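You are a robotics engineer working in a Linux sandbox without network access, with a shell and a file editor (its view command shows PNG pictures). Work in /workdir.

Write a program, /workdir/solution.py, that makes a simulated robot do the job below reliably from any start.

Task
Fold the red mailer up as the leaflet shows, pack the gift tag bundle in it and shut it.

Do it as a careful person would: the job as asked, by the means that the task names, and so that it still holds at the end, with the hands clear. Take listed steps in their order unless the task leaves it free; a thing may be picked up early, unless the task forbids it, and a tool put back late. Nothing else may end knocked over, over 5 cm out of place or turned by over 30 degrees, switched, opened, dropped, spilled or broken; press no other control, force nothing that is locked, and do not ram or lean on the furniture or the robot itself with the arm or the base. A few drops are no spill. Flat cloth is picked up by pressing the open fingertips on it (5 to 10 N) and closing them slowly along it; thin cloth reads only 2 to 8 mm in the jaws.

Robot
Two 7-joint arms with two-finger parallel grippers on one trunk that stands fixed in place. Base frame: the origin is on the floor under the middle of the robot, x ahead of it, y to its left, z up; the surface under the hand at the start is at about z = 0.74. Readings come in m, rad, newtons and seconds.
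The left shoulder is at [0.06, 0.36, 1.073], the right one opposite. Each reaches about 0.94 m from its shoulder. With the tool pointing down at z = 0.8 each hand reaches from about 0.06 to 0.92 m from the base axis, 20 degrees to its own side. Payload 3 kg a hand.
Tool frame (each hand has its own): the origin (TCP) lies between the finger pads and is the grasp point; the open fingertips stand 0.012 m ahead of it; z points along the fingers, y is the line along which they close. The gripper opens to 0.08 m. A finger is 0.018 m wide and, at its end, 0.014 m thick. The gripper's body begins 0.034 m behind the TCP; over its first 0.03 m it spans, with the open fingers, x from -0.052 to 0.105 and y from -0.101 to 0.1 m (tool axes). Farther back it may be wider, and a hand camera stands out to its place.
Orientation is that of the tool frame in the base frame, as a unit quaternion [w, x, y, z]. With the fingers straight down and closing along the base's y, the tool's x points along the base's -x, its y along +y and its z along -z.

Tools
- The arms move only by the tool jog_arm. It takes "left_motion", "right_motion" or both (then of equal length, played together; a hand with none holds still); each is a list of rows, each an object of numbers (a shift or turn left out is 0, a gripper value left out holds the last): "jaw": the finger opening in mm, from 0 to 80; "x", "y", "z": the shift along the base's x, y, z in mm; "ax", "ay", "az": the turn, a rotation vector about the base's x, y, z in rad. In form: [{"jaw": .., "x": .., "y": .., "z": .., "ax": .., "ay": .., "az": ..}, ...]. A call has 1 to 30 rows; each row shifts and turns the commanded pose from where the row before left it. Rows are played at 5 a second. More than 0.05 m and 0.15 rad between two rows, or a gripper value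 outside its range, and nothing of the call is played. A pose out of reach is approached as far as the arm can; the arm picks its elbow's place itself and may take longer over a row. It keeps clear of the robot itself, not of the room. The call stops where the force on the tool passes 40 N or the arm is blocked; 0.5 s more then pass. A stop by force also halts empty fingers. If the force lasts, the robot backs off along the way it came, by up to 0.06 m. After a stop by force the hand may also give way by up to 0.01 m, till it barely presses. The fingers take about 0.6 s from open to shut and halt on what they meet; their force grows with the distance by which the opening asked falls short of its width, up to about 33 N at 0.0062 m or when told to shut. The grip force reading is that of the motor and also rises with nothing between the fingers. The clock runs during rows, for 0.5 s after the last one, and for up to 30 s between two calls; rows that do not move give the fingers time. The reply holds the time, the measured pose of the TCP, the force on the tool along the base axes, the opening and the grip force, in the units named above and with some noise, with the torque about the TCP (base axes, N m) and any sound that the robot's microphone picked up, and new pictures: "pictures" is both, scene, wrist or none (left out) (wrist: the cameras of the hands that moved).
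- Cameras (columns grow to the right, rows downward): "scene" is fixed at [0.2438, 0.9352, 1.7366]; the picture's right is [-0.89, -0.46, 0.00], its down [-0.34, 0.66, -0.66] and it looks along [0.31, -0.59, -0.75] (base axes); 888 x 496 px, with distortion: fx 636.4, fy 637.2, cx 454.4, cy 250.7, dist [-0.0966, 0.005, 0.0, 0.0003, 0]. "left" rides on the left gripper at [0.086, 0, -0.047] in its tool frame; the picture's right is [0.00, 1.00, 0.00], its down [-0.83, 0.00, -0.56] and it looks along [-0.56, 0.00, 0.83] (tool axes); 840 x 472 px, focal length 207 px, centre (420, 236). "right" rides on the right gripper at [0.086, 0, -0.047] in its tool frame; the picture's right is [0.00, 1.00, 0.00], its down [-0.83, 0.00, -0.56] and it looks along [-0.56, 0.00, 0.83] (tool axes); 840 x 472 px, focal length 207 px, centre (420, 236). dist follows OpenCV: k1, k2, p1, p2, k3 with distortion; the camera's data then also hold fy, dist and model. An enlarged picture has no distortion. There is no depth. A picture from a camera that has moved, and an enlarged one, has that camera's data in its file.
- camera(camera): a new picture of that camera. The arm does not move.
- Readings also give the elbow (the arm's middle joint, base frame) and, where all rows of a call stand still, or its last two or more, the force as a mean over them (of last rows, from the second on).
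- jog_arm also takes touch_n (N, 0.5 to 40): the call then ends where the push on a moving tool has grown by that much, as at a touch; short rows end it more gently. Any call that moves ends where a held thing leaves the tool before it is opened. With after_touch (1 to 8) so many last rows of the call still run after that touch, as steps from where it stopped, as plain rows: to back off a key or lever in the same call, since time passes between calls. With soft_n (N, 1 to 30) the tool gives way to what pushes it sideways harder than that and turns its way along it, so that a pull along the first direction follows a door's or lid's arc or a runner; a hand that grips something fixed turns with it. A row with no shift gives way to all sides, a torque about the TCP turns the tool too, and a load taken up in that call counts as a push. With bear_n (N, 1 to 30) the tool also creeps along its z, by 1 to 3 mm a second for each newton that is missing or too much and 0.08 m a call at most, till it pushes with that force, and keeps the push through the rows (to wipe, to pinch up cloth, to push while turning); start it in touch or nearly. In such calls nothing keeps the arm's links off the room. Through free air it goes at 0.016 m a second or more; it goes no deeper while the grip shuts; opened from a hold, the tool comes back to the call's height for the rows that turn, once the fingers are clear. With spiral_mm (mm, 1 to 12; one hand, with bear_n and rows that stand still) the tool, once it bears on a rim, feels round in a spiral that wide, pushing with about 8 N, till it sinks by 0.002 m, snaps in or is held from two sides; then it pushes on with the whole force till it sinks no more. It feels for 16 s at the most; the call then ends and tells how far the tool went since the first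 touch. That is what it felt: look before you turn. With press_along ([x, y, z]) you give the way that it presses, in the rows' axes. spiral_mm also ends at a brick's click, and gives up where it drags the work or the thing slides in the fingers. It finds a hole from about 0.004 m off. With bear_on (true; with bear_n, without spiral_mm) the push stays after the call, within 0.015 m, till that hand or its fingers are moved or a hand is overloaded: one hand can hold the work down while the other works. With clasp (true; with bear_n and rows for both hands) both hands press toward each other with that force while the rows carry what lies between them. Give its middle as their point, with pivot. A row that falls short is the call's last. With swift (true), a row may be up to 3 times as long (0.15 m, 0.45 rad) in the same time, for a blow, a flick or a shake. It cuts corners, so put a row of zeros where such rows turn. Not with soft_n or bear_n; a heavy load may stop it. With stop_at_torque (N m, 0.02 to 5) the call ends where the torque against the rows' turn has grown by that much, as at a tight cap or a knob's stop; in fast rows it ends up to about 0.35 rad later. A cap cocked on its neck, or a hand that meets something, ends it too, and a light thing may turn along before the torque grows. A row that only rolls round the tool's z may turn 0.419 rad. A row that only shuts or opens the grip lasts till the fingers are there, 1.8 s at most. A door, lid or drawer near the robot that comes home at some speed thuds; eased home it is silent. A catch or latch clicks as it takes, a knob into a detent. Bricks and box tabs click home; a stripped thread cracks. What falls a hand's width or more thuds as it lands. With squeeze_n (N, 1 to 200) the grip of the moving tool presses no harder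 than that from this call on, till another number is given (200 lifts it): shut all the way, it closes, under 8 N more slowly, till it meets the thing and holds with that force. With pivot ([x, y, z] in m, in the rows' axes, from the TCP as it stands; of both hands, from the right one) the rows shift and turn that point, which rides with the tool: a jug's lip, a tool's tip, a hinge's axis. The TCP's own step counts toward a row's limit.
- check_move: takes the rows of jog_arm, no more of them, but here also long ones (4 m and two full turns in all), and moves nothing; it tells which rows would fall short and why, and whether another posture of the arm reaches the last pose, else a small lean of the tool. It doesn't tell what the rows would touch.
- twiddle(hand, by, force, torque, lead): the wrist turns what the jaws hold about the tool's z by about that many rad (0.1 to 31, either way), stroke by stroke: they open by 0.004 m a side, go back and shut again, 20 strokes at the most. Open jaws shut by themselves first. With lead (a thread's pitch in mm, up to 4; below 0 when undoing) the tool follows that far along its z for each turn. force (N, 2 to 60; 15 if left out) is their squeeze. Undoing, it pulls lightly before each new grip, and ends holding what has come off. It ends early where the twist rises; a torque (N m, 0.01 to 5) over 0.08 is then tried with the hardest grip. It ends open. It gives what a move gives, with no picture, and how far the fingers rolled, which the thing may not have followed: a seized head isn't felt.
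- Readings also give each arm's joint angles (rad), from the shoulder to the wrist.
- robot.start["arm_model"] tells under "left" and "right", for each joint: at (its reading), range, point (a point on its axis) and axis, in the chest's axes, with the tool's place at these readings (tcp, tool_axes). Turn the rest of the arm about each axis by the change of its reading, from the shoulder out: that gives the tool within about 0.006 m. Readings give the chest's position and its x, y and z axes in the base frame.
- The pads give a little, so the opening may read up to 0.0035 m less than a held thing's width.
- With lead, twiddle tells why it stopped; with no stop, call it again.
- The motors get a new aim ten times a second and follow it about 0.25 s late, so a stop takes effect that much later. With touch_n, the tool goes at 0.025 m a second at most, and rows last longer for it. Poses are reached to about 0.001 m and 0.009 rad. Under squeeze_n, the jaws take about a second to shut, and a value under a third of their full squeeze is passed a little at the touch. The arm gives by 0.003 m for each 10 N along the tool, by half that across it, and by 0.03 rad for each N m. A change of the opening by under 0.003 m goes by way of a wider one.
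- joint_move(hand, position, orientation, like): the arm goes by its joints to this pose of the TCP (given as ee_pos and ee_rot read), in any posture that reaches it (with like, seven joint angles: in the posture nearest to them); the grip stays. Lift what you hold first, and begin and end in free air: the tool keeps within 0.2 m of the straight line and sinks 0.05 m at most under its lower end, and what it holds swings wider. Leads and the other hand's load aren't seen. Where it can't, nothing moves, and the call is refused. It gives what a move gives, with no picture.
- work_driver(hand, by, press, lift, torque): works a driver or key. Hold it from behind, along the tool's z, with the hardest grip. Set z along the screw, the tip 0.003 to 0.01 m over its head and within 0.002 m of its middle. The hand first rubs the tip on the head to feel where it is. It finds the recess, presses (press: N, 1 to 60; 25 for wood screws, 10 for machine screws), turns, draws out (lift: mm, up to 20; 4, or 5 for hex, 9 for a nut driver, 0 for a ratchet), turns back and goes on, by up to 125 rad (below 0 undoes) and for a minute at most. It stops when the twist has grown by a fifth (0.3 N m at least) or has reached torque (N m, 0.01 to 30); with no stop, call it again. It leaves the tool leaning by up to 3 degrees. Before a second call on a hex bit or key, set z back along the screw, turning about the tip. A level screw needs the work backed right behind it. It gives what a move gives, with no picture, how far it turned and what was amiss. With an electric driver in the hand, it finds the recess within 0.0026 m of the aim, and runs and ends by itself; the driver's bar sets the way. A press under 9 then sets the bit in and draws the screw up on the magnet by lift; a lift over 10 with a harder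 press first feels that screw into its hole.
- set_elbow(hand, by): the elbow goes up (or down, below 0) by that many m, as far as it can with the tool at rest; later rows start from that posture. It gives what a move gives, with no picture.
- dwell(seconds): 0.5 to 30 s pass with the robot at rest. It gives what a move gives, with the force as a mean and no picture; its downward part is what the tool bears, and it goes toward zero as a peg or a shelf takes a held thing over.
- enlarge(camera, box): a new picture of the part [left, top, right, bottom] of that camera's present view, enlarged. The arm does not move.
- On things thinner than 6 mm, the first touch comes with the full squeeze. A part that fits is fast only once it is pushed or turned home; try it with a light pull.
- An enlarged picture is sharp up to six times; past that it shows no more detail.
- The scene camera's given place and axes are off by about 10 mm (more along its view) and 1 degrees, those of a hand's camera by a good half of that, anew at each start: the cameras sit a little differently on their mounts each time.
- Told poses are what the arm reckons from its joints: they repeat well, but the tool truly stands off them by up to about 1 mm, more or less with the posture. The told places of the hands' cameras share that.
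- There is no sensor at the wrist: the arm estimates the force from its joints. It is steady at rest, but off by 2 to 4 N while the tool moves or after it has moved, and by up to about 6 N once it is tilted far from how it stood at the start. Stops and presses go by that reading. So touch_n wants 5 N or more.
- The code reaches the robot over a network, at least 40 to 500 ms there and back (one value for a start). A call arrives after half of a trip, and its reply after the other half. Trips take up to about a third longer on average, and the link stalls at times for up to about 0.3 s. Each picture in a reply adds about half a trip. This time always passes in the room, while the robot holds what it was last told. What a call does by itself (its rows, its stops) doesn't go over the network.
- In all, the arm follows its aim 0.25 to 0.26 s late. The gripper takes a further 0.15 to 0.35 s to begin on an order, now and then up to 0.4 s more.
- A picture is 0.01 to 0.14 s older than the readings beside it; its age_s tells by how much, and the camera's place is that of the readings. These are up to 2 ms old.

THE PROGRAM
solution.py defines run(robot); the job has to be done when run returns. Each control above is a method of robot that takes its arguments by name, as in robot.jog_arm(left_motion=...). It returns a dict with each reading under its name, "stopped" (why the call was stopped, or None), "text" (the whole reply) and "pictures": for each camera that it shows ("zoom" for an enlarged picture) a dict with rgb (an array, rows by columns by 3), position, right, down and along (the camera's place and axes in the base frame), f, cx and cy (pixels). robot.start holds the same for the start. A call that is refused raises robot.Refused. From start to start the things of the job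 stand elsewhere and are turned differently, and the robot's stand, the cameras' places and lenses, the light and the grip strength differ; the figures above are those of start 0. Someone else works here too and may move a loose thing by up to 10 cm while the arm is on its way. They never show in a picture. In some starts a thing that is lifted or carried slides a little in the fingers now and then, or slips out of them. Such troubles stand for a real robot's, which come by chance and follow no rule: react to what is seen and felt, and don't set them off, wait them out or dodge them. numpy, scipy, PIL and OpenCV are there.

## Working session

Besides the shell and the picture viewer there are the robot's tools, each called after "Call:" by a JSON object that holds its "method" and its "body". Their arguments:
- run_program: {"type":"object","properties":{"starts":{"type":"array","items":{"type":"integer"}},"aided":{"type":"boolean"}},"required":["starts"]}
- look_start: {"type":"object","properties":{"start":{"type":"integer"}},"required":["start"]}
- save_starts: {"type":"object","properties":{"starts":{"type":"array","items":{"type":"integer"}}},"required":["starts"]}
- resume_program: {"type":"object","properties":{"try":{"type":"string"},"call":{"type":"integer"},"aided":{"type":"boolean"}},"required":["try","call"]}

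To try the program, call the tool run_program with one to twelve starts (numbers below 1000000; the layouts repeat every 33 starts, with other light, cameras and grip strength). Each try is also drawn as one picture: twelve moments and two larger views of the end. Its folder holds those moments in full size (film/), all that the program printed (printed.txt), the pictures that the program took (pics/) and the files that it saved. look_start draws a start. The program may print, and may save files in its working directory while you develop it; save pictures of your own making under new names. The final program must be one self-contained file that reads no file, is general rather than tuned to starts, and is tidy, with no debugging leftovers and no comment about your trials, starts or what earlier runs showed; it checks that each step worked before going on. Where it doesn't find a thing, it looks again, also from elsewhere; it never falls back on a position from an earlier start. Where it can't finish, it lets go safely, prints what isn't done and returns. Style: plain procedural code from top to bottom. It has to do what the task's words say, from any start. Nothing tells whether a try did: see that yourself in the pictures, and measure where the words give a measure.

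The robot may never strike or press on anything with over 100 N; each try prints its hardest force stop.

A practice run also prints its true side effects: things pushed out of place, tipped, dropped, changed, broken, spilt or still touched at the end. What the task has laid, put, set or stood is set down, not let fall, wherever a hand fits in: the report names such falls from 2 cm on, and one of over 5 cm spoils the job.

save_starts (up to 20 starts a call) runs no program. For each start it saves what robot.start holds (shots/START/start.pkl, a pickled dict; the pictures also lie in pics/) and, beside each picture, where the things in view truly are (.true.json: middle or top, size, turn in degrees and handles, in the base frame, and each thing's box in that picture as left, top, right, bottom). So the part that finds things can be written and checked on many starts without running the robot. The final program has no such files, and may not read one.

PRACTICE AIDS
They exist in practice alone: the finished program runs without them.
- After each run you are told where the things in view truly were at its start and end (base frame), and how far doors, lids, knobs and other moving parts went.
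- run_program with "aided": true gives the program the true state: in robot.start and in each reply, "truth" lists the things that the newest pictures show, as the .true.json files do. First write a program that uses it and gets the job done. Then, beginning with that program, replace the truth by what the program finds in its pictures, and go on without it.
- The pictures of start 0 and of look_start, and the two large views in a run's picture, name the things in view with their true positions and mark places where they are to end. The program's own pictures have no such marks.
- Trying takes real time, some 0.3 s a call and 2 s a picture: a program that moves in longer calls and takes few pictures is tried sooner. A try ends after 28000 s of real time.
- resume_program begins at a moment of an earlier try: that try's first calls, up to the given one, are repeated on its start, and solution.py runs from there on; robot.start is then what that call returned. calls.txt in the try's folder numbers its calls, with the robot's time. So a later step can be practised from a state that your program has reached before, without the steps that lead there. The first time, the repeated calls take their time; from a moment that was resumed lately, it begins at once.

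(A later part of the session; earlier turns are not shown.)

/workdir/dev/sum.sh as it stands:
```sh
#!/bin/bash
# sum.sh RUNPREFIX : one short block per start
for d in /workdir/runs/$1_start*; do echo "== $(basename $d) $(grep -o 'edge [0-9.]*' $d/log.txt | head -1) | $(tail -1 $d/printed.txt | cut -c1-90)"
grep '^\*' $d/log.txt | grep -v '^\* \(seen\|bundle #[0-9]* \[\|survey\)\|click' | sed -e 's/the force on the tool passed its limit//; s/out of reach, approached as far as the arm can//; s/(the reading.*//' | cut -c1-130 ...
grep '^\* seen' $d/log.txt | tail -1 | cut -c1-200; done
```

Call:
{"method": "run_program", "body": {"starts": [8,18,25,26,11,32,5,13], "aided": true}}

```text
start 8: the program ran to its end; ended at 666 s after 319 calls; force stops 3, the hardest at 40 N; side effects: none; picture: runs/059_start8/film.png
truly, at the start (base frame, m): red mailer middle [0.62, -0.023, 0.741], turned -125.0 degrees; gift tag bundle middle [0.721, -0.182, 0.753], turned 35.0 degrees; red mailer inside top [0.623, -0.025, 0.742], turned -125.0 degrees; red mailer left front ear middle [0.617, 0.109, 0.741], turned to -0.0 degrees (shut 90.0, open 0.0); red mailer left inner wall middle [0.714, 0.113, 0.741], turned to -0.0 degrees (shut 90.0, open 0.0); red mailer left wall top middle [0.698, 0.091, 0.741], turned to -0.0 degrees (shut 90.0, open 0.0); red mailer left outer wall middle [0.683, 0.069, 0.741], turned to -0.0 degrees (shut 90.0, open 0.0); red mailer front wall middle [0.555, 0.022, 0.741], turned to -0.0 degrees (shut 90.0, open 0.0); red mailer left back ear middle [0.744, 0.021, 0.741], turned to 0.0 degrees (shut 90.0, open 0.0); reindeer hind leg middle [0.702, -0.653, 0.754], turned -90.0 degrees; reindeer foreleg middle [0.702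, -0.711, 0.754], turned -90.0 degrees; reindeer foreleg middle [0.702, -0.597, 0.754], turned -90.0 degrees; ribbed rest middle [0.702, -0.625, 0.746], turned 0.0 degrees; red mailer back wall middle [0.684, -0.067, 0.741], turned to -0.0 degrees (shut 90.0, open 0.0); reindeer hind leg middle [0.702, -0.539, 0.754], turned -90.0 degrees
truly, at the end (base frame, m): red mailer middle [0.656, 0.011, 0.741], turned 1.0 degrees; gift tag bundle middle [0.658, 0.013, 0.753], turned 92.0 degrees; red mailer inside top [0.656, 0.015, 0.742], turned 1.0 degrees; reindeer hind leg middle [0.702, -0.539, 0.754], turned -90.0 degrees; lamp post middle [0.617, 0.805, 0.778], turned -90.0 degrees; brush tree middle [0.712, 0.785, 0.78], turned -90.0 degrees; reindeer foreleg middle [0.702, -0.597, 0.754], turned -90.0 degrees; red mailer front wall middle [0.657, -0.043, 0.766], turned to 89.3 degrees (shut 90.0, open 0.0); red mailer tuck flap middle [0.657, -0.041, 0.765], turned to 88.3 degrees (shut 90.0, open 0.0); red mailer left front ear middle [0.573, -0.021, 0.765], turned to 89.5 degrees (shut 90.0, open 0.0); brush tree middle [0.797, 0.775, 0.78], turned -90.0 degrees; ribbed rest middle [0.702, -0.625, 0.746], turned 0.0 degrees; red mailer lid middle [0.656, 0.011, 0.789], turned to 91.2 degrees (shut 90.0, open 0.0); red mailer left wall top middle [0.573, 0.01, 0.791], turned to 86.6 degrees (shut 90.0, open 0.0); red mailer right front ear middle [0.74, -0.019, 0.765], turned to 89.5 degrees (shut 90.0, open 0.0); red mailer left lid wing middle [0.582, 0.009, 0.771], turned to 99.1 degrees (shut 90.0, open 0.0)
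truly, parts that move: red mailer left front ear turns from 90 (shut) to 0 (open) degrees: -0 at the start, -47.7 to 162.9 on the way, 89.5 at the end; red mailer left inner wall turns from 90 (shut) to 0 (open) degrees: -0 at the start, -0 to 118 on the way, 92.5 at the end; red mailer left wall top turns from 90 (shut) to 0 (open) degrees: -0 at the start, -0.1 to 87 on the way, 86.6 at the end; red mailer left outer wall turns from 90 (shut) to 0 (open) degrees: -0 at the start, -0.2 to 90.7 on the way, 89.5 at the end; red mailer front wall turns from 90 (shut) to 0 (open) degrees: -0 at the start, -1 to 154.6 on the way, 89.3 at the end; red mailer left back ear turns from 90 (shut) to 0 (open) degrees: 0 at the start, -19.2 to 149.1 on the way, 89.5 at the end; red mailer back wall turns from 90 (shut) to 0 (open) degrees: -0 at the start, -0.2 to 149.2 on the way, 91.1 at the end; red mailer right front ear turns from 90 (shut) to 0 (open) degrees: -0 at the start, -47.7 to 157.3 on the way, 89.5 at the end
The mailer is folded, packed and shut.

start 18: the program ran to its end; ended at 768 s after 339 calls; force stops 0; side effects: none; picture: runs/059_start18/film.png
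truly, at the start (base frame, m): red mailer middle [0.67, 0.179, 0.741], turned -34.0 degrees; gift tag bundle middle [0.847, -0.064, 0.751], turned -34.0 degrees; red mailer inside top [0.672, 0.183, 0.742], turned -34.0 degrees; red mailer left back ear middle [0.625, 0.303, 0.741], turned to 0.0 degrees (shut 90.0, open 0.0); red mailer left lid wing middle [0.68, 0.364, 0.741], turned to 0.0 degrees (shut 90.0, open 0.0); red mailer left inner wall middle [0.533, 0.272, 0.741], turned to 0.0 degrees (shut 90.0, open 0.0); red mailer left wall top middle [0.556, 0.257, 0.741], turned to 0.0 degrees (shut 90.0, open 0.0); red mailer left outer wall middle [0.578, 0.242, 0.741], turned to -0.0 degrees (shut 90.0, open 0.0); red mailer back wall middle [0.714, 0.244, 0.741], turned to -0.0 degrees (shut 90.0, open 0.0); red mailer lid middle [0.758, 0.308, 0.741], turned to -0.0 degrees (shut 90.0, open 0.0); red mailer left front ear middle [0.538, 0.176, 0.741], turned to -0.0 degrees (shut 90.0, open 0.0); red mailer tuck flap middle [0.8, 0.369, 0.741], turned to -0.0 degrees (shut 90.0, open 0.0); red mailer right front ear middle [0.715, 0.056, 0.741], turned to -0.0 degrees (shut 90.0, open 0.0); red mailer front wall middle [0.626, 0.115, 0.741], turned to 0.0 degrees (shut 90.0, open 0.0); red mailer right lid wing middle [0.838, 0.256, 0.741], turned to 0.0 degrees (shut 90.0, open 0.0); red mailer right back ear middle [0.801, 0.183, 0.741], turned to 0.0 degrees (shut 90.0, open 0.0)
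truly, at the end (base frame, m): red mailer middle [0.663, 0.012, 0.741], turned 0.0 degrees; gift tag bundle middle [0.664, 0.014, 0.753], turned 91.0 degrees; red mailer inside top [0.663, 0.016, 0.742], turned 0.0 degrees; reindeer hind leg middle [0.702, -0.49, 0.754], turned -90.0 degrees; reindeer foreleg middle [0.702, -0.547, 0.754], turned -90.0 degrees; ribbed rest middle [0.702, -0.575, 0.746], turned 0.0 degrees; red mailer front wall middle [0.663, -0.042, 0.766], turned to 89.3 degrees (shut 90.0, open 0.0); reindeer hind leg middle [0.702, -0.604, 0.754], turned -90.0 degrees; red mailer tuck flap middle [0.663, -0.04, 0.765], turned to 88.4 degrees (shut 90.0, open 0.0); red mailer left front ear middle [0.579, -0.019, 0.765], turned to 89.5 degrees (shut 90.0, open 0.0); red mailer lid middle [0.663, 0.012, 0.789], turned to 91.1 degrees (shut 90.0, open 0.0); red mailer left wall top middle [0.579, 0.012, 0.791], turned to 88.1 degrees (shut 90.0, open 0.0); brush tree middle [0.712, 0.835, 0.78], turned -90.0 degrees; red mailer right front ear middle [0.746, -0.019, 0.765], turned to 89.5 degrees (shut 90.0, open 0.0); lamp post middle [0.617, 0.855, 0.778], turned -90.0 degrees; red mailer left lid wing middle [0.589, 0.011, 0.771], turned to 100.3 degrees (shut 90.0, open 0.0)
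truly, parts that move: red mailer left back ear turns from 90 (shut) to 0 (open) degrees: 0 at the start, -27.5 to 150.3 on the way, 89.5 at the end; red mailer left lid wing turns from 90 (shut) to 0 (open) degrees: 0 at the start, 0 to 172 on the way, 100.3 at the end; red mailer left inner wall turns from 90 (shut) to 0 (open) degrees: 0 at the start, 0 to 109.3 on the way, 91.1 at the end; red mailer left wall top turns from 90 (shut) to 0 (open) degrees: 0 at the start, -0.2 to 99.8 on the way, 88.1 at the end; red mailer left outer wall turns from 90 (shut) to 0 (open) degrees: -0 at the start, -0 to 90.5 on the way, 89.5 at the end; red mailer back wall turns from 90 (shut) to 0 (open) degrees: -0 at the start, -0.1 to 152.8 on the way, 91.2 at the end; red mailer lid turns from 90 (shut) to 0 (open) degrees: -0 at the start, -37.5 to 91.1 on the way, 91.1 at the end; red mailer left front ear turns from 90 (shut) to 0 (open) degrees: -0 at the start, -71.5 to 160.6 on the way, 89.5 at the end
The mailer is folded, packed and shut.

start 25: the program ran to its end; ended at 756 s after 358 calls; force stops 1, the hardest at 40 N; side effects: none; picture: runs/059_start25/film.png
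truly, at the start (base frame, m): red mailer middle [0.552, 0.117, 0.741], turned 114.0 degrees; gift tag bundle middle [0.713, -0.109, 0.751], turned 83.0 degrees; red mailer inside top [0.549, 0.115, 0.742], turned 114.0 degrees; red mailer right front ear middle [0.579, 0.246, 0.741], turned to -0.0 degrees (shut 90.0, open 0.0); red mailer right wall top middle [0.495, 0.243, 0.741], turned to 0.0 degrees (shut 90.0, open 0.0); red mailer right inner wall middle [0.484, 0.267, 0.741], turned to 0.0 degrees (shut 90.0, open 0.0); red mailer left lid wing middle [0.448, -0.036, 0.741], turned to 0.0 degrees (shut 90.0, open 0.0); red mailer right outer wall middle [0.507, 0.218, 0.741], turned to -0.0 degrees (shut 90.0, open 0.0); red mailer left back ear middle [0.526, -0.012, 0.741], turned to 0.0 degrees (shut 90.0, open 0.0); red mailer left inner wall middle [0.621, -0.034, 0.741], turned to 0.0 degrees (shut 90.0, open 0.0); red mailer front wall middle [0.624, 0.149, 0.741], turned to 0.0 degrees (shut 90.0, open 0.0); red mailer right back ear middle [0.438, 0.182, 0.741], turned to 0.0 degrees (shut 90.0, open 0.0); red mailer left wall top middle [0.61, -0.009, 0.741], turned to 0.0 degrees (shut 90.0, open 0.0); red mailer left outer wall middle [0.598, 0.016, 0.741], turned to -0.0 degrees (shut 90.0, open 0.0); red mailer lid middle [0.41, 0.052, 0.741], turned to -0.0 degrees (shut 90.0, open 0.0); red mailer back wall middle [0.481, 0.084, 0.741], turned to -0.0 degrees (shut 90.0, open 0.0)
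truly, at the end (base frame, m): red mailer middle [0.514, 0.011, 0.741], turned -1.0 degrees; gift tag bundle middle [0.512, 0.014, 0.753], turned 89.0 degrees; red mailer inside top [0.514, 0.015, 0.742], turned -1.0 degrees; reindeer hind leg middle [0.552, -0.439, 0.754], turned -90.0 degrees; reindeer foreleg middle [0.552, -0.497, 0.754], turned -90.0 degrees; ribbed rest middle [0.552, -0.525, 0.746], turned 0.0 degrees; reindeer hind leg middle [0.552, -0.553, 0.754], turned -90.0 degrees; reindeer foreleg middle [0.552, -0.611, 0.754], turned -90.0 degrees; red mailer front wall middle [0.513, -0.043, 0.766], turned to 89.2 degrees (shut 90.0, open 0.0); red mailer right front ear middle [0.597, -0.021, 0.765], turned to 89.5 degrees (shut 90.0, open 0.0); red mailer tuck flap middle [0.514, -0.041, 0.765], turned to 88.4 degrees (shut 90.0, open 0.0); red mailer right wall top middle [0.598, 0.01, 0.791], turned to 89.0 degrees (shut 90.0, open 0.0); red mailer right lid wing middle [0.588, 0.009, 0.771], turned to 99.9 degrees (shut 90.0, open 0.0); red mailer right outer wall middle [0.6, 0.01, 0.766], turned to 89.5 degrees (shut 90.0, open 0.0); red mailer right inner wall middle [0.595, 0.01, 0.767], turned to 90.2 degrees (shut 90.0, open 0.0); red mailer lid middle [0.514, 0.011, 0.789], turned to 91.1 degrees (shut 90.0, open 0.0)
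truly, parts that move: red mailer right front ear turns from 90 (shut) to 0 (open) degrees: -0 at the start, -62.5 to 163 on the way, 89.5 at the end; red mailer right wall top turns from 90 (shut) to 0 (open) degrees: 0 at the start, 0 to 93.6 on the way, 89 at the end; red mailer right inner wall turns from 90 (shut) to 0 (open) degrees: 0 at the start, -0.1 to 104.3 on the way, 90.2 at the end; red mailer left lid wing turns from 90 (shut) to 0 (open) degrees: 0 at the start, 0 to 172 on the way, 99.2 at the end; red mailer right outer wall turns from 90 (shut) to 0 (open) degrees: -0 at the start, -0 to 90.5 on the way, 89.5 at the end; red mailer left back ear turns from 90 (shut) to 0 (open) degrees: 0 at the start, -29.3 to 147.6 on the way, 89.5 at the end; red mailer left inner wall turns from 90 (shut) to 0 (open) degrees: 0 at the start, 0 to 115.8 on the way, 91.1 at the end; red mailer front wall turns from 90 (shut) to 0 (open) degrees: 0 at the start, 0 to 158.6 on the way, 89.2 at the end
The mailer is folded, packed and shut.

start 26: the program ran to its end; ended at 720 s after 333 calls; force stops 0; side effects: none; picture: runs/059_start26/film.png
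truly, at the start (base frame, m): red mailer middle [0.586, 0.178, 0.741], turned 9.0 degrees; gift tag bundle middle [0.67, -0.147, 0.751], turned -121.0 degrees; red mailer inside top [0.585, 0.182, 0.742], turned 9.0 degrees; red mailer tuck flap middle [0.552, 0.406, 0.741], turned to -0.0 degrees (shut 90.0, open 0.0); red mailer left front ear middle [0.492, 0.086, 0.741], turned to -0.0 degrees (shut 90.0, open 0.0); red mailer lid middle [0.563, 0.332, 0.741], turned to -0.0 degrees (shut 90.0, open 0.0); red mailer left lid wing middle [0.468, 0.32, 0.741], turned to 0.0 degrees (shut 90.0, open 0.0); red mailer back wall middle [0.574, 0.256, 0.741], turned to -0.0 degrees (shut 90.0, open 0.0); red mailer front wall middle [0.598, 0.101, 0.741], turned to 0.0 degrees (shut 90.0, open 0.0); red mailer right lid wing middle [0.657, 0.348, 0.741], turned to 0.0 degrees (shut 90.0, open 0.0); red mailer left back ear middle [0.469, 0.238, 0.741], turned to 0.0 degrees (shut 90.0, open 0.0); red mailer left wall top middle [0.449, 0.157, 0.741], turned to 0.0 degrees (shut 90.0, open 0.0); red mailer left inner wall middle [0.423, 0.153, 0.741], turned to 0.0 degrees (shut 90.0, open 0.0); red mailer left outer wall middle [0.476, 0.161, 0.741], turned to -0.0 degrees (shut 90.0, open 0.0); red mailer right back ear middle [0.68, 0.27, 0.741], turned to 0.0 degrees (shut 90.0, open 0.0); red mailer right front ear middle [0.703, 0.118, 0.741], turned to -0.0 degrees (shut 90.0, open 0.0)
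truly, at the end (base frame, m): red mailer middle [0.512, 0.015, 0.741], turned 1.0 degrees; gift tag bundle middle [0.512, 0.016, 0.753], turned -89.0 degrees; red mailer inside top [0.512, 0.019, 0.742], turned 1.0 degrees; reindeer hind leg middle [0.552, -0.489, 0.754], turned -90.0 degrees; ribbed rest middle [0.552, -0.575, 0.746], turned 0.0 degrees; brush tree middle [0.647, 0.825, 0.78], turned -90.0 degrees; red mailer front wall middle [0.513, -0.038, 0.766], turned to 89.6 degrees (shut 90.0, open 0.0); red mailer tuck flap middle [0.513, -0.036, 0.765], turned to 88.0 degrees (shut 90.0, open 0.0); red mailer right front ear middle [0.596, -0.014, 0.765], turned to 89.5 degrees (shut 90.0, open 0.0); brush tree middle [0.562, 0.835, 0.78], turned -90.0 degrees; red mailer right wall top middle [0.596, 0.016, 0.791], turned to 87.4 degrees (shut 90.0, open 0.0); red mailer right lid wing middle [0.587, 0.015, 0.771], turned to 99.4 degrees (shut 90.0, open 0.0); reindeer foreleg middle [0.552, -0.661, 0.754], turned -90.0 degrees; red mailer right outer wall middle [0.598, 0.016, 0.766], turned to 89.5 degrees (shut 90.0, open 0.0); red mailer right inner wall middle [0.593, 0.016, 0.767], turned to 91.7 degrees (shut 90.0, open 0.0); red mailer lid middle [0.512, 0.016, 0.789], turned to 91.4 degrees (shut 90.0, open 0.0)
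truly, parts that move: red mailer tuck flap turns from 90 (shut) to 0 (open) degrees: -0 at the start, -1.1 to 113.3 on the way, 88 at the end; red mailer left front ear turns from 90 (shut) to 0 (open) degrees: -0 at the start, -71.9 to 160.2 on the way, 89.5 at the end; red mailer lid turns from 90 (shut) to 0 (open) degrees: -0 at the start, -31.2 to 91.4 on the way, 91.4 at the end; red mailer left lid wing turns from 90 (shut) to 0 (open) degrees: 0 at the start, 0 to 172 on the way, 100.1 at the end; red mailer back wall turns from 90 (shut) to 0 (open) degrees: -0 at the start, -0.1 to 152.8 on the way, 90.8 at the end; red mailer front wall turns from 90 (shut) to 0 (open) degrees: 0 at the start, 0 to 161.3 on the way, 89.6 at the end; red mailer right lid wing turns from 90 (shut) to 0 (open) degrees: 0 at the start, -1.1 to 172 on the way, 99.4 at the end; red mailer left back ear turns from 90 (shut) to 0 (open) degrees: 0 at the start, -27.5 to 148.6 on the way, 89.5 at the end
The mailer is folded, packed and shut.

start 11: the program ran to its end; ended at 701 s after 329 calls; force stops 0; side effects: none; picture: runs/059_start11/film.png
truly, at the start (base frame, m): red mailer middle [0.525, -0.088, 0.741], turned -20.0 degrees; gift tag bundle middle [0.628, -0.337, 0.751], turned -155.0 degrees; red mailer inside top [0.526, -0.084, 0.742], turned -20.0 degrees; red mailer left back ear middle [0.451, 0.021, 0.741], turned to 0.0 degrees (shut 90.0, open 0.0); red mailer left lid wing middle [0.489, 0.093, 0.741], turned to 0.0 degrees (shut 90.0, open 0.0); red mailer back wall middle [0.552, -0.014, 0.741], turned to -0.0 degrees (shut 90.0, open 0.0); red mailer lid middle [0.579, 0.058, 0.741], turned to -0.0 degrees (shut 90.0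, open 0.0); red mailer left outer wall middle [0.42, -0.049, 0.741], turned to -0.0 degrees (shut 90.0, open 0.0); red mailer left wall top middle [0.395, -0.04, 0.741], turned to -0.0 degrees (shut 90.0, open 0.0); red mailer left inner wall middle [0.37, -0.031, 0.741], turned to -0.0 degrees (shut 90.0, open 0.0); red mailer tuck flap middle [0.605, 0.128, 0.741], turned to -0.0 degrees (shut 90.0, open 0.0); red mailer left front ear middle [0.398, -0.123, 0.741], turned to -0.0 degrees (shut 90.0, open 0.0); red mailer right lid wing middle [0.669, 0.027, 0.741], turned to 0.0 degrees (shut 90.0, open 0.0); red mailer right back ear middle [0.651, -0.053, 0.741], turned to 0.0 degrees (shut 90.0, open 0.0); red mailer right front ear middle [0.598, -0.197, 0.741], turned to -0.0 degrees (shut 90.0, open 0.0); red mailer front wall middle [0.497, -0.161, 0.741], turned to 0.0 degrees (shut 90.0, open 0.0)
truly, at the end (base frame, m): red mailer middle [0.564, 0.018, 0.741], turned 0.0 degrees; gift tag bundle middle [0.562, 0.019, 0.753], turned -90.0 degrees; red mailer inside top [0.564, 0.022, 0.742], turned 0.0 degrees; brush tree middle [0.612, 0.685, 0.78], turned -90.0 degrees; brush tree middle [0.697, 0.675, 0.78], turned -90.0 degrees; lamp post middle [0.517, 0.705, 0.778], turned -90.0 degrees; red mailer front wall middle [0.563, -0.035, 0.766], turned to 89.3 degrees (shut 90.0, open 0.0); little snowman middle [0.497, 0.795, 0.77], turned -90.0 degrees; red mailer tuck flap middle [0.564, -0.033, 0.765], turned to 88.3 degrees (shut 90.0, open 0.0); reindeer hind leg middle [0.602, -0.639, 0.754], turned -90.0 degrees; red mailer right front ear middle [0.647, -0.013, 0.765], turned to 89.5 degrees (shut 90.0, open 0.0); red mailer right wall top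 middle [0.647, 0.018, 0.791], turned to 88.9 degrees (shut 90.0, open 0.0); red mailer lid middle [0.564, 0.019, 0.789], turned to 91.1 degrees (shut 90.0, open 0.0); red mailer right lid wing middle [0.638, 0.017, 0.771], turned to 98.9 degrees (shut 90.0, open 0.0); red mailer right inner wall middle [0.645, 0.018, 0.767], turned to 90.4 degrees (shut 90.0, open 0.0); red mailer right outer wall middle [0.65, 0.018, 0.766], turned to 89.5 degrees (shut 90.0, open 0.0)
truly, parts that move: red mailer left back ear turns from 90 (shut) to 0 (open) degrees: 0 at the start, -28.3 to 150 on the way, 89.5 at the end; red mailer left lid wing turns from 90 (shut) to 0 (open) degrees: 0 at the start, 0 to 172 on the way, 100 at the end; red mailer back wall turns from 90 (shut) to 0 (open) degrees: -0 at the start, -0.1 to 153.2 on the way, 91.1 at the end; red mailer lid turns from 90 (shut) to 0 (open) degrees: -0 at the start, -33.5 to 91.1 on the way, 91.1 at the end; red mailer left outer wall turns from 90 (shut) to 0 (open) degrees: -0 at the start, -0 to 90.5 on the way, 89.5 at the end; red mailer left wall top turns from 90 (shut) to 0 (open) degrees: -0 at the start, -0.1 to 89 on the way, 88.6 at the end; red mailer left inner wall turns from 90 (shut) to 0 (open) degrees: -0 at the start, -0 to 108.3 on the way, 90.5 at the end; red mailer tuck flap turns from 90 (shut) to 0 (open) degrees: -0 at the start, -0.8 to 115.4 on the way, 88.3 at the end
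The mailer is folded, packed and shut.

start 32: the program ran to its end; ended at 896 s after 351 calls; force stops 0; side effects: none; picture: runs/059_start32/film.png
truly, at the start (base frame, m): red mailer middle [0.707, 0.117, 0.741], turned 25.0 degrees; gift tag bundle middle [0.839, -0.082, 0.751], turned 45.0 degrees; red mailer inside top [0.706, 0.121, 0.742], turned 25.0 degrees; red mailer left lid wing middle [0.554, 0.22, 0.741], turned to 0.0 degrees (shut 90.0, open 0.0); red mailer tuck flap middle [0.61, 0.326, 0.741], turned to -0.0 degrees (shut 90.0, open 0.0); red mailer left back ear middle [0.578, 0.142, 0.741], turned to 0.0 degrees (shut 90.0, open 0.0); red mailer lid middle [0.642, 0.258, 0.741], turned to -0.0 degrees (shut 90.0, open 0.0); red mailer back wall middle [0.674, 0.188, 0.741], turned to -0.0 degrees (shut 90.0, open 0.0); red mailer left front ear middle [0.643, 0.002, 0.741], turned to -0.0 degrees (shut 90.0, open 0.0); red mailer left inner wall middle [0.558, 0.047, 0.741], turned to -0.0 degrees (shut 90.0, open 0.0); red mailer left wall top middle [0.582, 0.059, 0.741], turned to -0.0 degrees (shut 90.0, open 0.0); red mailer left outer wall middle [0.607, 0.07, 0.741], turned to -0.0 degrees (shut 90.0, open 0.0); red mailer right lid wing middle [0.728, 0.301, 0.741], turned to 0.0 degrees (shut 90.0, open 0.0); reindeer hind leg middle [0.752, -0.49, 0.754], turned -90.0 degrees
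truly, at the end (base frame, m): red mailer middle [0.709, 0.011, 0.741], turned -1.0 degrees; gift tag bundle middle [0.712, 0.015, 0.753], turned 90.0 degrees; red mailer inside top [0.709, 0.015, 0.742], turned -1.0 degrees; reindeer hind leg middle [0.752, -0.49, 0.754], turned -90.0 degrees; reindeer foreleg middle [0.752, -0.547, 0.754], turned -90.0 degrees; ribbed rest middle [0.752, -0.575, 0.746], turned 0.0 degrees; red mailer front wall middle [0.708, -0.043, 0.766], turned to 89.1 degrees (shut 90.0, open 0.0); red mailer tuck flap middle [0.709, -0.041, 0.765], turned to 88.6 degrees (shut 90.0, open 0.0); reindeer hind leg middle [0.752, -0.604, 0.754], turned -90.0 degrees; red mailer left front ear middle [0.625, -0.019, 0.765], turned to 89.5 degrees (shut 90.0, open 0.0); red mailer left wall top middle [0.625, 0.012, 0.791], turned to 87.9 degrees (shut 90.0, open 0.0); red mailer lid middle [0.709, 0.011, 0.789], turned to 90.9 degrees (shut 90.0, open 0.0); red mailer left lid wing middle [0.635, 0.01, 0.771], turned to 101.6 degrees (shut 90.0, open 0.0); lamp post middle [0.667, 0.855, 0.778], turned -90.0 degrees; red mailer left inner wall middle [0.628, 0.012, 0.767], turned to 91.3 degrees (shut 90.0, open 0.0); red mailer left outer wall middle [0.623, 0.012, 0.766], turned to 89.5 degrees (shut 90.0, open 0.0)
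truly, parts that move: red mailer left lid wing turns from 90 (shut) to 0 (open) degrees: 0 at the start, 0 to 172 on the way, 101.6 at the end; red mailer tuck flap turns from 90 (shut) to 0 (open) degrees: -0 at the start, -0.5 to 113.7 on the way, 88.6 at the end; red mailer left back ear turns from 90 (shut) to 0 (open) degrees: 0 at the start, -22.3 to 152.6 on the way, 89.5 at the end; red mailer lid turns from 90 (shut) to 0 (open) degrees: -0 at the start, -33.4 to 90.9 on the way, 90.9 at the end; red mailer back wall turns from 90 (shut) to 0 (open) degrees: -0 at the start, -0.1 to 150.3 on the way, 91.3 at the end; red mailer left front ear turns from 90 (shut) to 0 (open) degrees: -0 at the start, -61.8 to 159.4 on the way, 89.5 at the end; red mailer left inner wall turns from 90 (shut) to 0 (open) degrees: -0 at the start, -1.1 to 104.8 on the way, 91.3 at the end; red mailer left wall top turns from 90 (shut) to 0 (open) degrees: -0 at the start, -1.2 to 102.7 on the way, 87.9 at the end
The mailer is folded, packed and shut.

start 5: the program ran to its end; ended at 698 s after 315 calls; force stops 0; side effects: none; picture: runs/059_start5/film.png
truly, at the start (base frame, m): red mailer middle [0.66, 0.12, 0.741], turned -70.0 degrees; gift tag bundle middle [0.729, -0.083, 0.752], turned 65.0 degrees; red mailer inside top [0.664, 0.122, 0.742], turned -70.0 degrees; red mailer left front ear middle [0.551, 0.194, 0.741], turned to 0.0 degrees (shut 90.0, open 0.0); red mailer left inner wall middle [0.604, 0.276, 0.741], turned to -0.0 degrees (shut 90.0, open 0.0); red mailer left wall top middle [0.613, 0.25, 0.741], turned to -0.0 degrees (shut 90.0, open 0.0); red mailer left outer wall middle [0.622, 0.225, 0.741], turned to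 0.0 degrees (shut 90.0, open 0.0); red mailer front wall middle [0.587, 0.094, 0.741], turned to 0.0 degrees (shut 90.0, open 0.0); red mailer left back ear middle [0.696, 0.247, 0.741], turned to 0.0 degrees (shut 90.0, open 0.0); reindeer hind leg middle [0.652, -0.44, 0.754], turned -90.0 degrees; red mailer right inner wall middle [0.716, -0.035, 0.741], turned to -0.0 degrees (shut 90.0, open 0.0); red mailer right front ear middle [0.624, -0.006, 0.741], turned to 0.0 degrees (shut 90.0, open 0.0); red mailer back wall middle [0.734, 0.147, 0.741], turned to -0.0 degrees (shut 90.0, open 0.0); red mailer right wall top middle [0.707, -0.01, 0.741], turned to -0.0 degrees (shut 90.0, open 0.0); reindeer foreleg middle [0.652, -0.497, 0.754], turned -90.0 degrees; red mailer right outer wall middle [0.698, 0.016, 0.741], turned to 0.0 degrees (shut 90.0, open 0.0)
truly, at the end (base frame, m): red mailer middle [0.611, 0.014, 0.741], turned 0.0 degrees; gift tag bundle middle [0.611, 0.018, 0.753], turned 92.0 degrees; red mailer inside top [0.611, 0.018, 0.742], turned 0.0 degrees; reindeer hind leg middle [0.652, -0.44, 0.754], turned -90.0 degrees; reindeer foreleg middle [0.652, -0.497, 0.754], turned -90.0 degrees; ribbed rest middle [0.652, -0.525, 0.746], turned 0.0 degrees; reindeer hind leg middle [0.652, -0.554, 0.754], turned -90.0 degrees; reindeer foreleg middle [0.652, -0.611, 0.754], turned -90.0 degrees; red mailer front wall middle [0.612, -0.04, 0.766], turned to 89.4 degrees (shut 90.0, open 0.0); red mailer tuck flap middle [0.612, -0.038, 0.765], turned to 88.2 degrees (shut 90.0, open 0.0); red mailer right front ear middle [0.695, -0.016, 0.765], turned to 89.5 degrees (shut 90.0, open 0.0); red mailer left front ear middle [0.528, -0.017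, 0.765], turned to 89.5 degrees (shut 90.0, open 0.0); red mailer lid middle [0.611, 0.014, 0.789], turned to 91.3 degrees (shut 90.0, open 0.0); red mailer right wall top middle [0.695, 0.014, 0.791], turned to 88.2 degrees (shut 90.0, open 0.0); red mailer right lid wing middle [0.685, 0.013, 0.771], turned to 100.3 degrees (shut 90.0, open 0.0); red mailer left wall top middle [0.527, 0.013, 0.791], turned to 86.8 degrees (shut 90.0, open 0.0)
truly, parts that move: red mailer left front ear turns from 90 (shut) to 0 (open) degrees: 0 at the start, -71.6 to 159.2 on the way, 89.5 at the end; red mailer left inner wall turns from 90 (shut) to 0 (open) degrees: -0 at the start, -0 to 126 on the way, 92.3 at the end; red mailer left wall top turns from 90 (shut) to 0 (open) degrees: -0 at the start, -0 to 88.6 on the way, 86.8 at the end; red mailer left outer wall turns from 90 (shut) to 0 (open) degrees: 0 at the start, 0 to 90.6 on the way, 89.5 at the end; red mailer front wall turns from 90 (shut) to 0 (open) degrees: 0 at the start, 0 to 161.1 on the way, 89.4 at the end; red mailer left back ear turns from 90 (shut) to 0 (open) degrees: 0 at the start, -10.1 to 146.5 on the way, 89.5 at the end; red mailer right inner wall turns from 90 (shut) to 0 (open) degrees: -0 at the start, -0 to 110 on the way, 91 at the end; red mailer right front ear turns from 90 (shut) to 0 (open) degrees: 0 at the start, -70.7 to 159.6 on the way, 89.5 at the end
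The mailer is folded, packed and shut.

start 13: the program ran to its end; ended at 709 s after 329 calls; force stops 0; side effects: none; picture: runs/059_start13/film.png
truly, at the start (base frame, m): red mailer middle [0.554, 0.076, 0.741], turned -118.0 degrees; gift tag bundle middle [0.743, -0.147, 0.751], turned 67.0 degrees; red mailer inside top [0.557, 0.074, 0.742], turned -118.0 degrees; red mailer left front ear middle [0.536, 0.206, 0.741], turned to -0.0 degrees (shut 90.0, open 0.0); red mailer front wall middle [0.485, 0.113, 0.741], turned to 0.0 degrees (shut 90.0, open 0.0); red mailer left outer wall middle [0.606, 0.174, 0.741], turned to -0.0 degrees (shut 90.0, open 0.0); red mailer left wall top middle [0.618, 0.198, 0.741], turned to 0.0 degrees (shut 90.0, open 0.0); red mailer left inner wall middle [0.631, 0.222, 0.741], turned to 0.0 degrees (shut 90.0, open 0.0); red mailer right front ear middle [0.436, 0.018, 0.741], turned to -0.0 degrees (shut 90.0, open 0.0); red mailer left back ear middle [0.671, 0.134, 0.741], turned to 0.0 degrees (shut 90.0, open 0.0); red mailer back wall middle [0.623, 0.039, 0.741], turned to -0.0 degrees (shut 90.0, open 0.0); red mailer right outer wall middle [0.501, -0.022, 0.741], turned to -0.0 degrees (shut 90.0, open 0.0); red mailer right wall top middle [0.489, -0.046, 0.741], turned to 0.0 degrees (shut 90.0, open 0.0); red mailer right back ear middle [0.571, -0.054, 0.741], turned to 0.0 degrees (shut 90.0, open 0.0); red mailer right lid wing middle [0.648, -0.083, 0.741], turned to 0.0 degrees (shut 90.0, open 0.0); red mailer right inner wall middle [0.476, -0.07, 0.741], turned to 0.0 degrees (shut 90.0, open 0.0)
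truly, at the end (base frame, m): red mailer middle [0.511, 0.011, 0.741], turned 0.0 degrees; gift tag bundle middle [0.512, 0.015, 0.753], turned 90.0 degrees; red mailer inside top [0.511, 0.015, 0.742], turned 0.0 degrees; brush tree middle [0.647, 0.725, 0.78], turned -90.0 degrees; brush tree middle [0.562, 0.735, 0.78], turned -90.0 degrees; lamp post middle [0.467, 0.755, 0.778], turned -90.0 degrees; red mailer front wall middle [0.511, -0.043, 0.766], turned to 89.3 degrees (shut 90.0, open 0.0); red mailer right front ear middle [0.594, -0.02, 0.765], turned to 89.5 degrees (shut 90.0, open 0.0); red mailer tuck flap middle [0.511, -0.041, 0.765], turned to 88.4 degrees (shut 90.0, open 0.0); red mailer right wall top middle [0.595, 0.011, 0.791], turned to 87.4 degrees (shut 90.0, open 0.0); red mailer right lid wing middle [0.585, 0.01, 0.771], turned to 99.2 degrees (shut 90.0, open 0.0); red mailer right outer wall middle [0.597, 0.011, 0.766], turned to 89.5 degrees (shut 90.0, open 0.0); red mailer right inner wall middle [0.592, 0.011, 0.767], turned to 91.7 degrees (shut 90.0, open 0.0); red mailer lid middle [0.511, 0.011, 0.789], turned to 91.1 degrees (shut 90.0, open 0.0); little snowman middle [0.447, 0.845, 0.77], turned -90.0 degrees; ribbed rest middle [0.552, -0.675, 0.746], turned 0.0 degrees
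truly, parts that move: red mailer left front ear turns from 90 (shut) to 0 (open) degrees: -0 at the start, -71.6 to 157.3 on the way, 89.5 at the end; red mailer front wall turns from 90 (shut) to 0 (open) degrees: 0 at the start, -0.1 to 161.2 on the way, 89.3 at the end; red mailer left outer wall turns from 90 (shut) to 0 (open) degrees: -0 at the start, -0 to 90.5 on the way, 89.5 at the end; red mailer left wall top turns from 90 (shut) to 0 (open) degrees: 0 at the start, 0 to 88.1 on the way, 86.5 at the end; red mailer left inner wall turns from 90 (shut) to 0 (open) degrees: 0 at the start, 0 to 110.1 on the way, 92.7 at the end; red mailer right front ear turns from 90 (shut) to 0 (open) degrees: -0 at the start, -69.8 to 162.2 on the way, 89.5 at the end; red mailer left back ear turns from 90 (shut) to 0 (open) degrees: 0 at the start, -29.9 to 150.5 on the way, 89.5 at the end; red mailer back wall turns from 90 (shut) to 0 (open) degrees: -0 at the start, -0.2 to 153.6 on the way, 91.2 at the end
The mailer is folded, packed and shut.
```

```bash
cd /workdir && bash dev/sum.sh 059 10; grep -c '^\* seen' runs/059_*/log.txt; cp -r src dev/src_059
```

```text
== 059_start11 edge 396.3 | The mailer is folded, packed and shut.
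* STOPPED stopped in row 2 (right hand): the held thing left the tool; the commanded pose is now the [-0.00 0.68 0.46 2.08 0.87 0.
* seen #329 t=702 [563.3 19.9 -0.2] sh0.95 err[0.7 -1.9 0.2] back=91 lid=88 flap=89 | fwa=89 l=91 rfe=90 riwa=90 rlwi=99 rowa=90 rwat=89 tf=88
== 059_start13 edge 347.8 | The mailer is folded, packed and shut.
* STOPPED stopped in row 2 (left hand): the held thing left the tool; the commanded pose is now the  [0.59 0.66 -0.12 2.03 0.17 0.
* seen #329 t=708 [509.8 10.1 -0.4] sh0.92 err[1.2 0.9 0.4] back=91 lid=88 flap=89 | fwa=89 l=91 rfe=90 riwa=92 rlwi=99 rowa=90 rwat=87 tf=88
== 059_start18 edge 498.5 | The mailer is folded, packed and shut.
* seen #339 t=767 [662.7 11.5 -0.0] sh0.87 err[0.3 0.5 0.0] back=91 lid=88 flap=77 | fwa=89 l=91 lfe=90 llwi=100 lwat=88 rfe=90 tf=88
== 059_start25 edge 347.6 | The mailer is folded, packed and shut.
* STOPPED stopped in row 1 (right hand):  at 40 N 
* seen #358 t=756 [512.9 11.5 -0.9] sh0.93 err[1.1 -0.5 -0.1] back=91 lid=88 flap=90 | fwa=89 l=91 rfe=90 riwa=90 rlwi=100 rowa=90 rwat=89 tf=88
== 059_start26 edge 349.0 | The mailer is folded, packed and shut.
* seen #333 t=720 [511.3 16.8 0.8] sh0.96 err[0.7 -1.8 0.2] back=91 lid=89 flap=90 | fwa=90 rfe=90 rlwi=99 rowa=90 rwat=87 tf=88
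== 059_start32 edge 546.2 | The mailer is folded, packed and shut.
* seen #351 t=896 [707.7 10.6 -0.8] sh0.93 err[1.3 0.5 -0.2] back=92 lid=88 flap=77 | fwa=89 l=91 lfe=90 liwa=91 llwi=102 lowa=90 lwat=88 tf=89
== 059_start5 edge 445.8 | The mailer is folded, packed and shut.
* STOPPED stopped in row 2 (left hand): the held thing left the tool; the commanded pose is now the  [0.51 0.71 -0.07 1.90 0.10 0.
* seen #315 t=698 [610.1 14.4 0.6] sh0.93 err[0.9 -0.5 -0.6] back=90 lid=89 flap=90 | fwa=89 l=91 lfe=90 lwat=87 rfe=90 rlwi=100 rwat=88 tf=88
== 059_start8 edge 492.3 | The mailer is folded, packed and shut.
* STOPPED stopped in row 9 (left hand):  at 40 N 
* STOPPED stopped in row 2 (left hand):  at 40 N 
* BLOCKED raise_front_wall
* STOPPED stopped in row 5 (left hand):  at 40 N 
* seen #319 t=666 [654.3 10.9 1.8] sh0.90 err[1.7 0.1 -0.8] back=91 lid=88 flap=89 | fwa=89 l=91 lfe=90 lwat=87 rfe=90 tf=88
runs/059_start11/log.txt:15
runs/059_start13/log.txt:16
runs/059_start18/log.txt:16
runs/059_start25/log.txt:17
runs/059_start26/log.txt:16
runs/059_start32/log.txt:17
runs/059_start5/log.txt:15
runs/059_start8/log.txt:15
```

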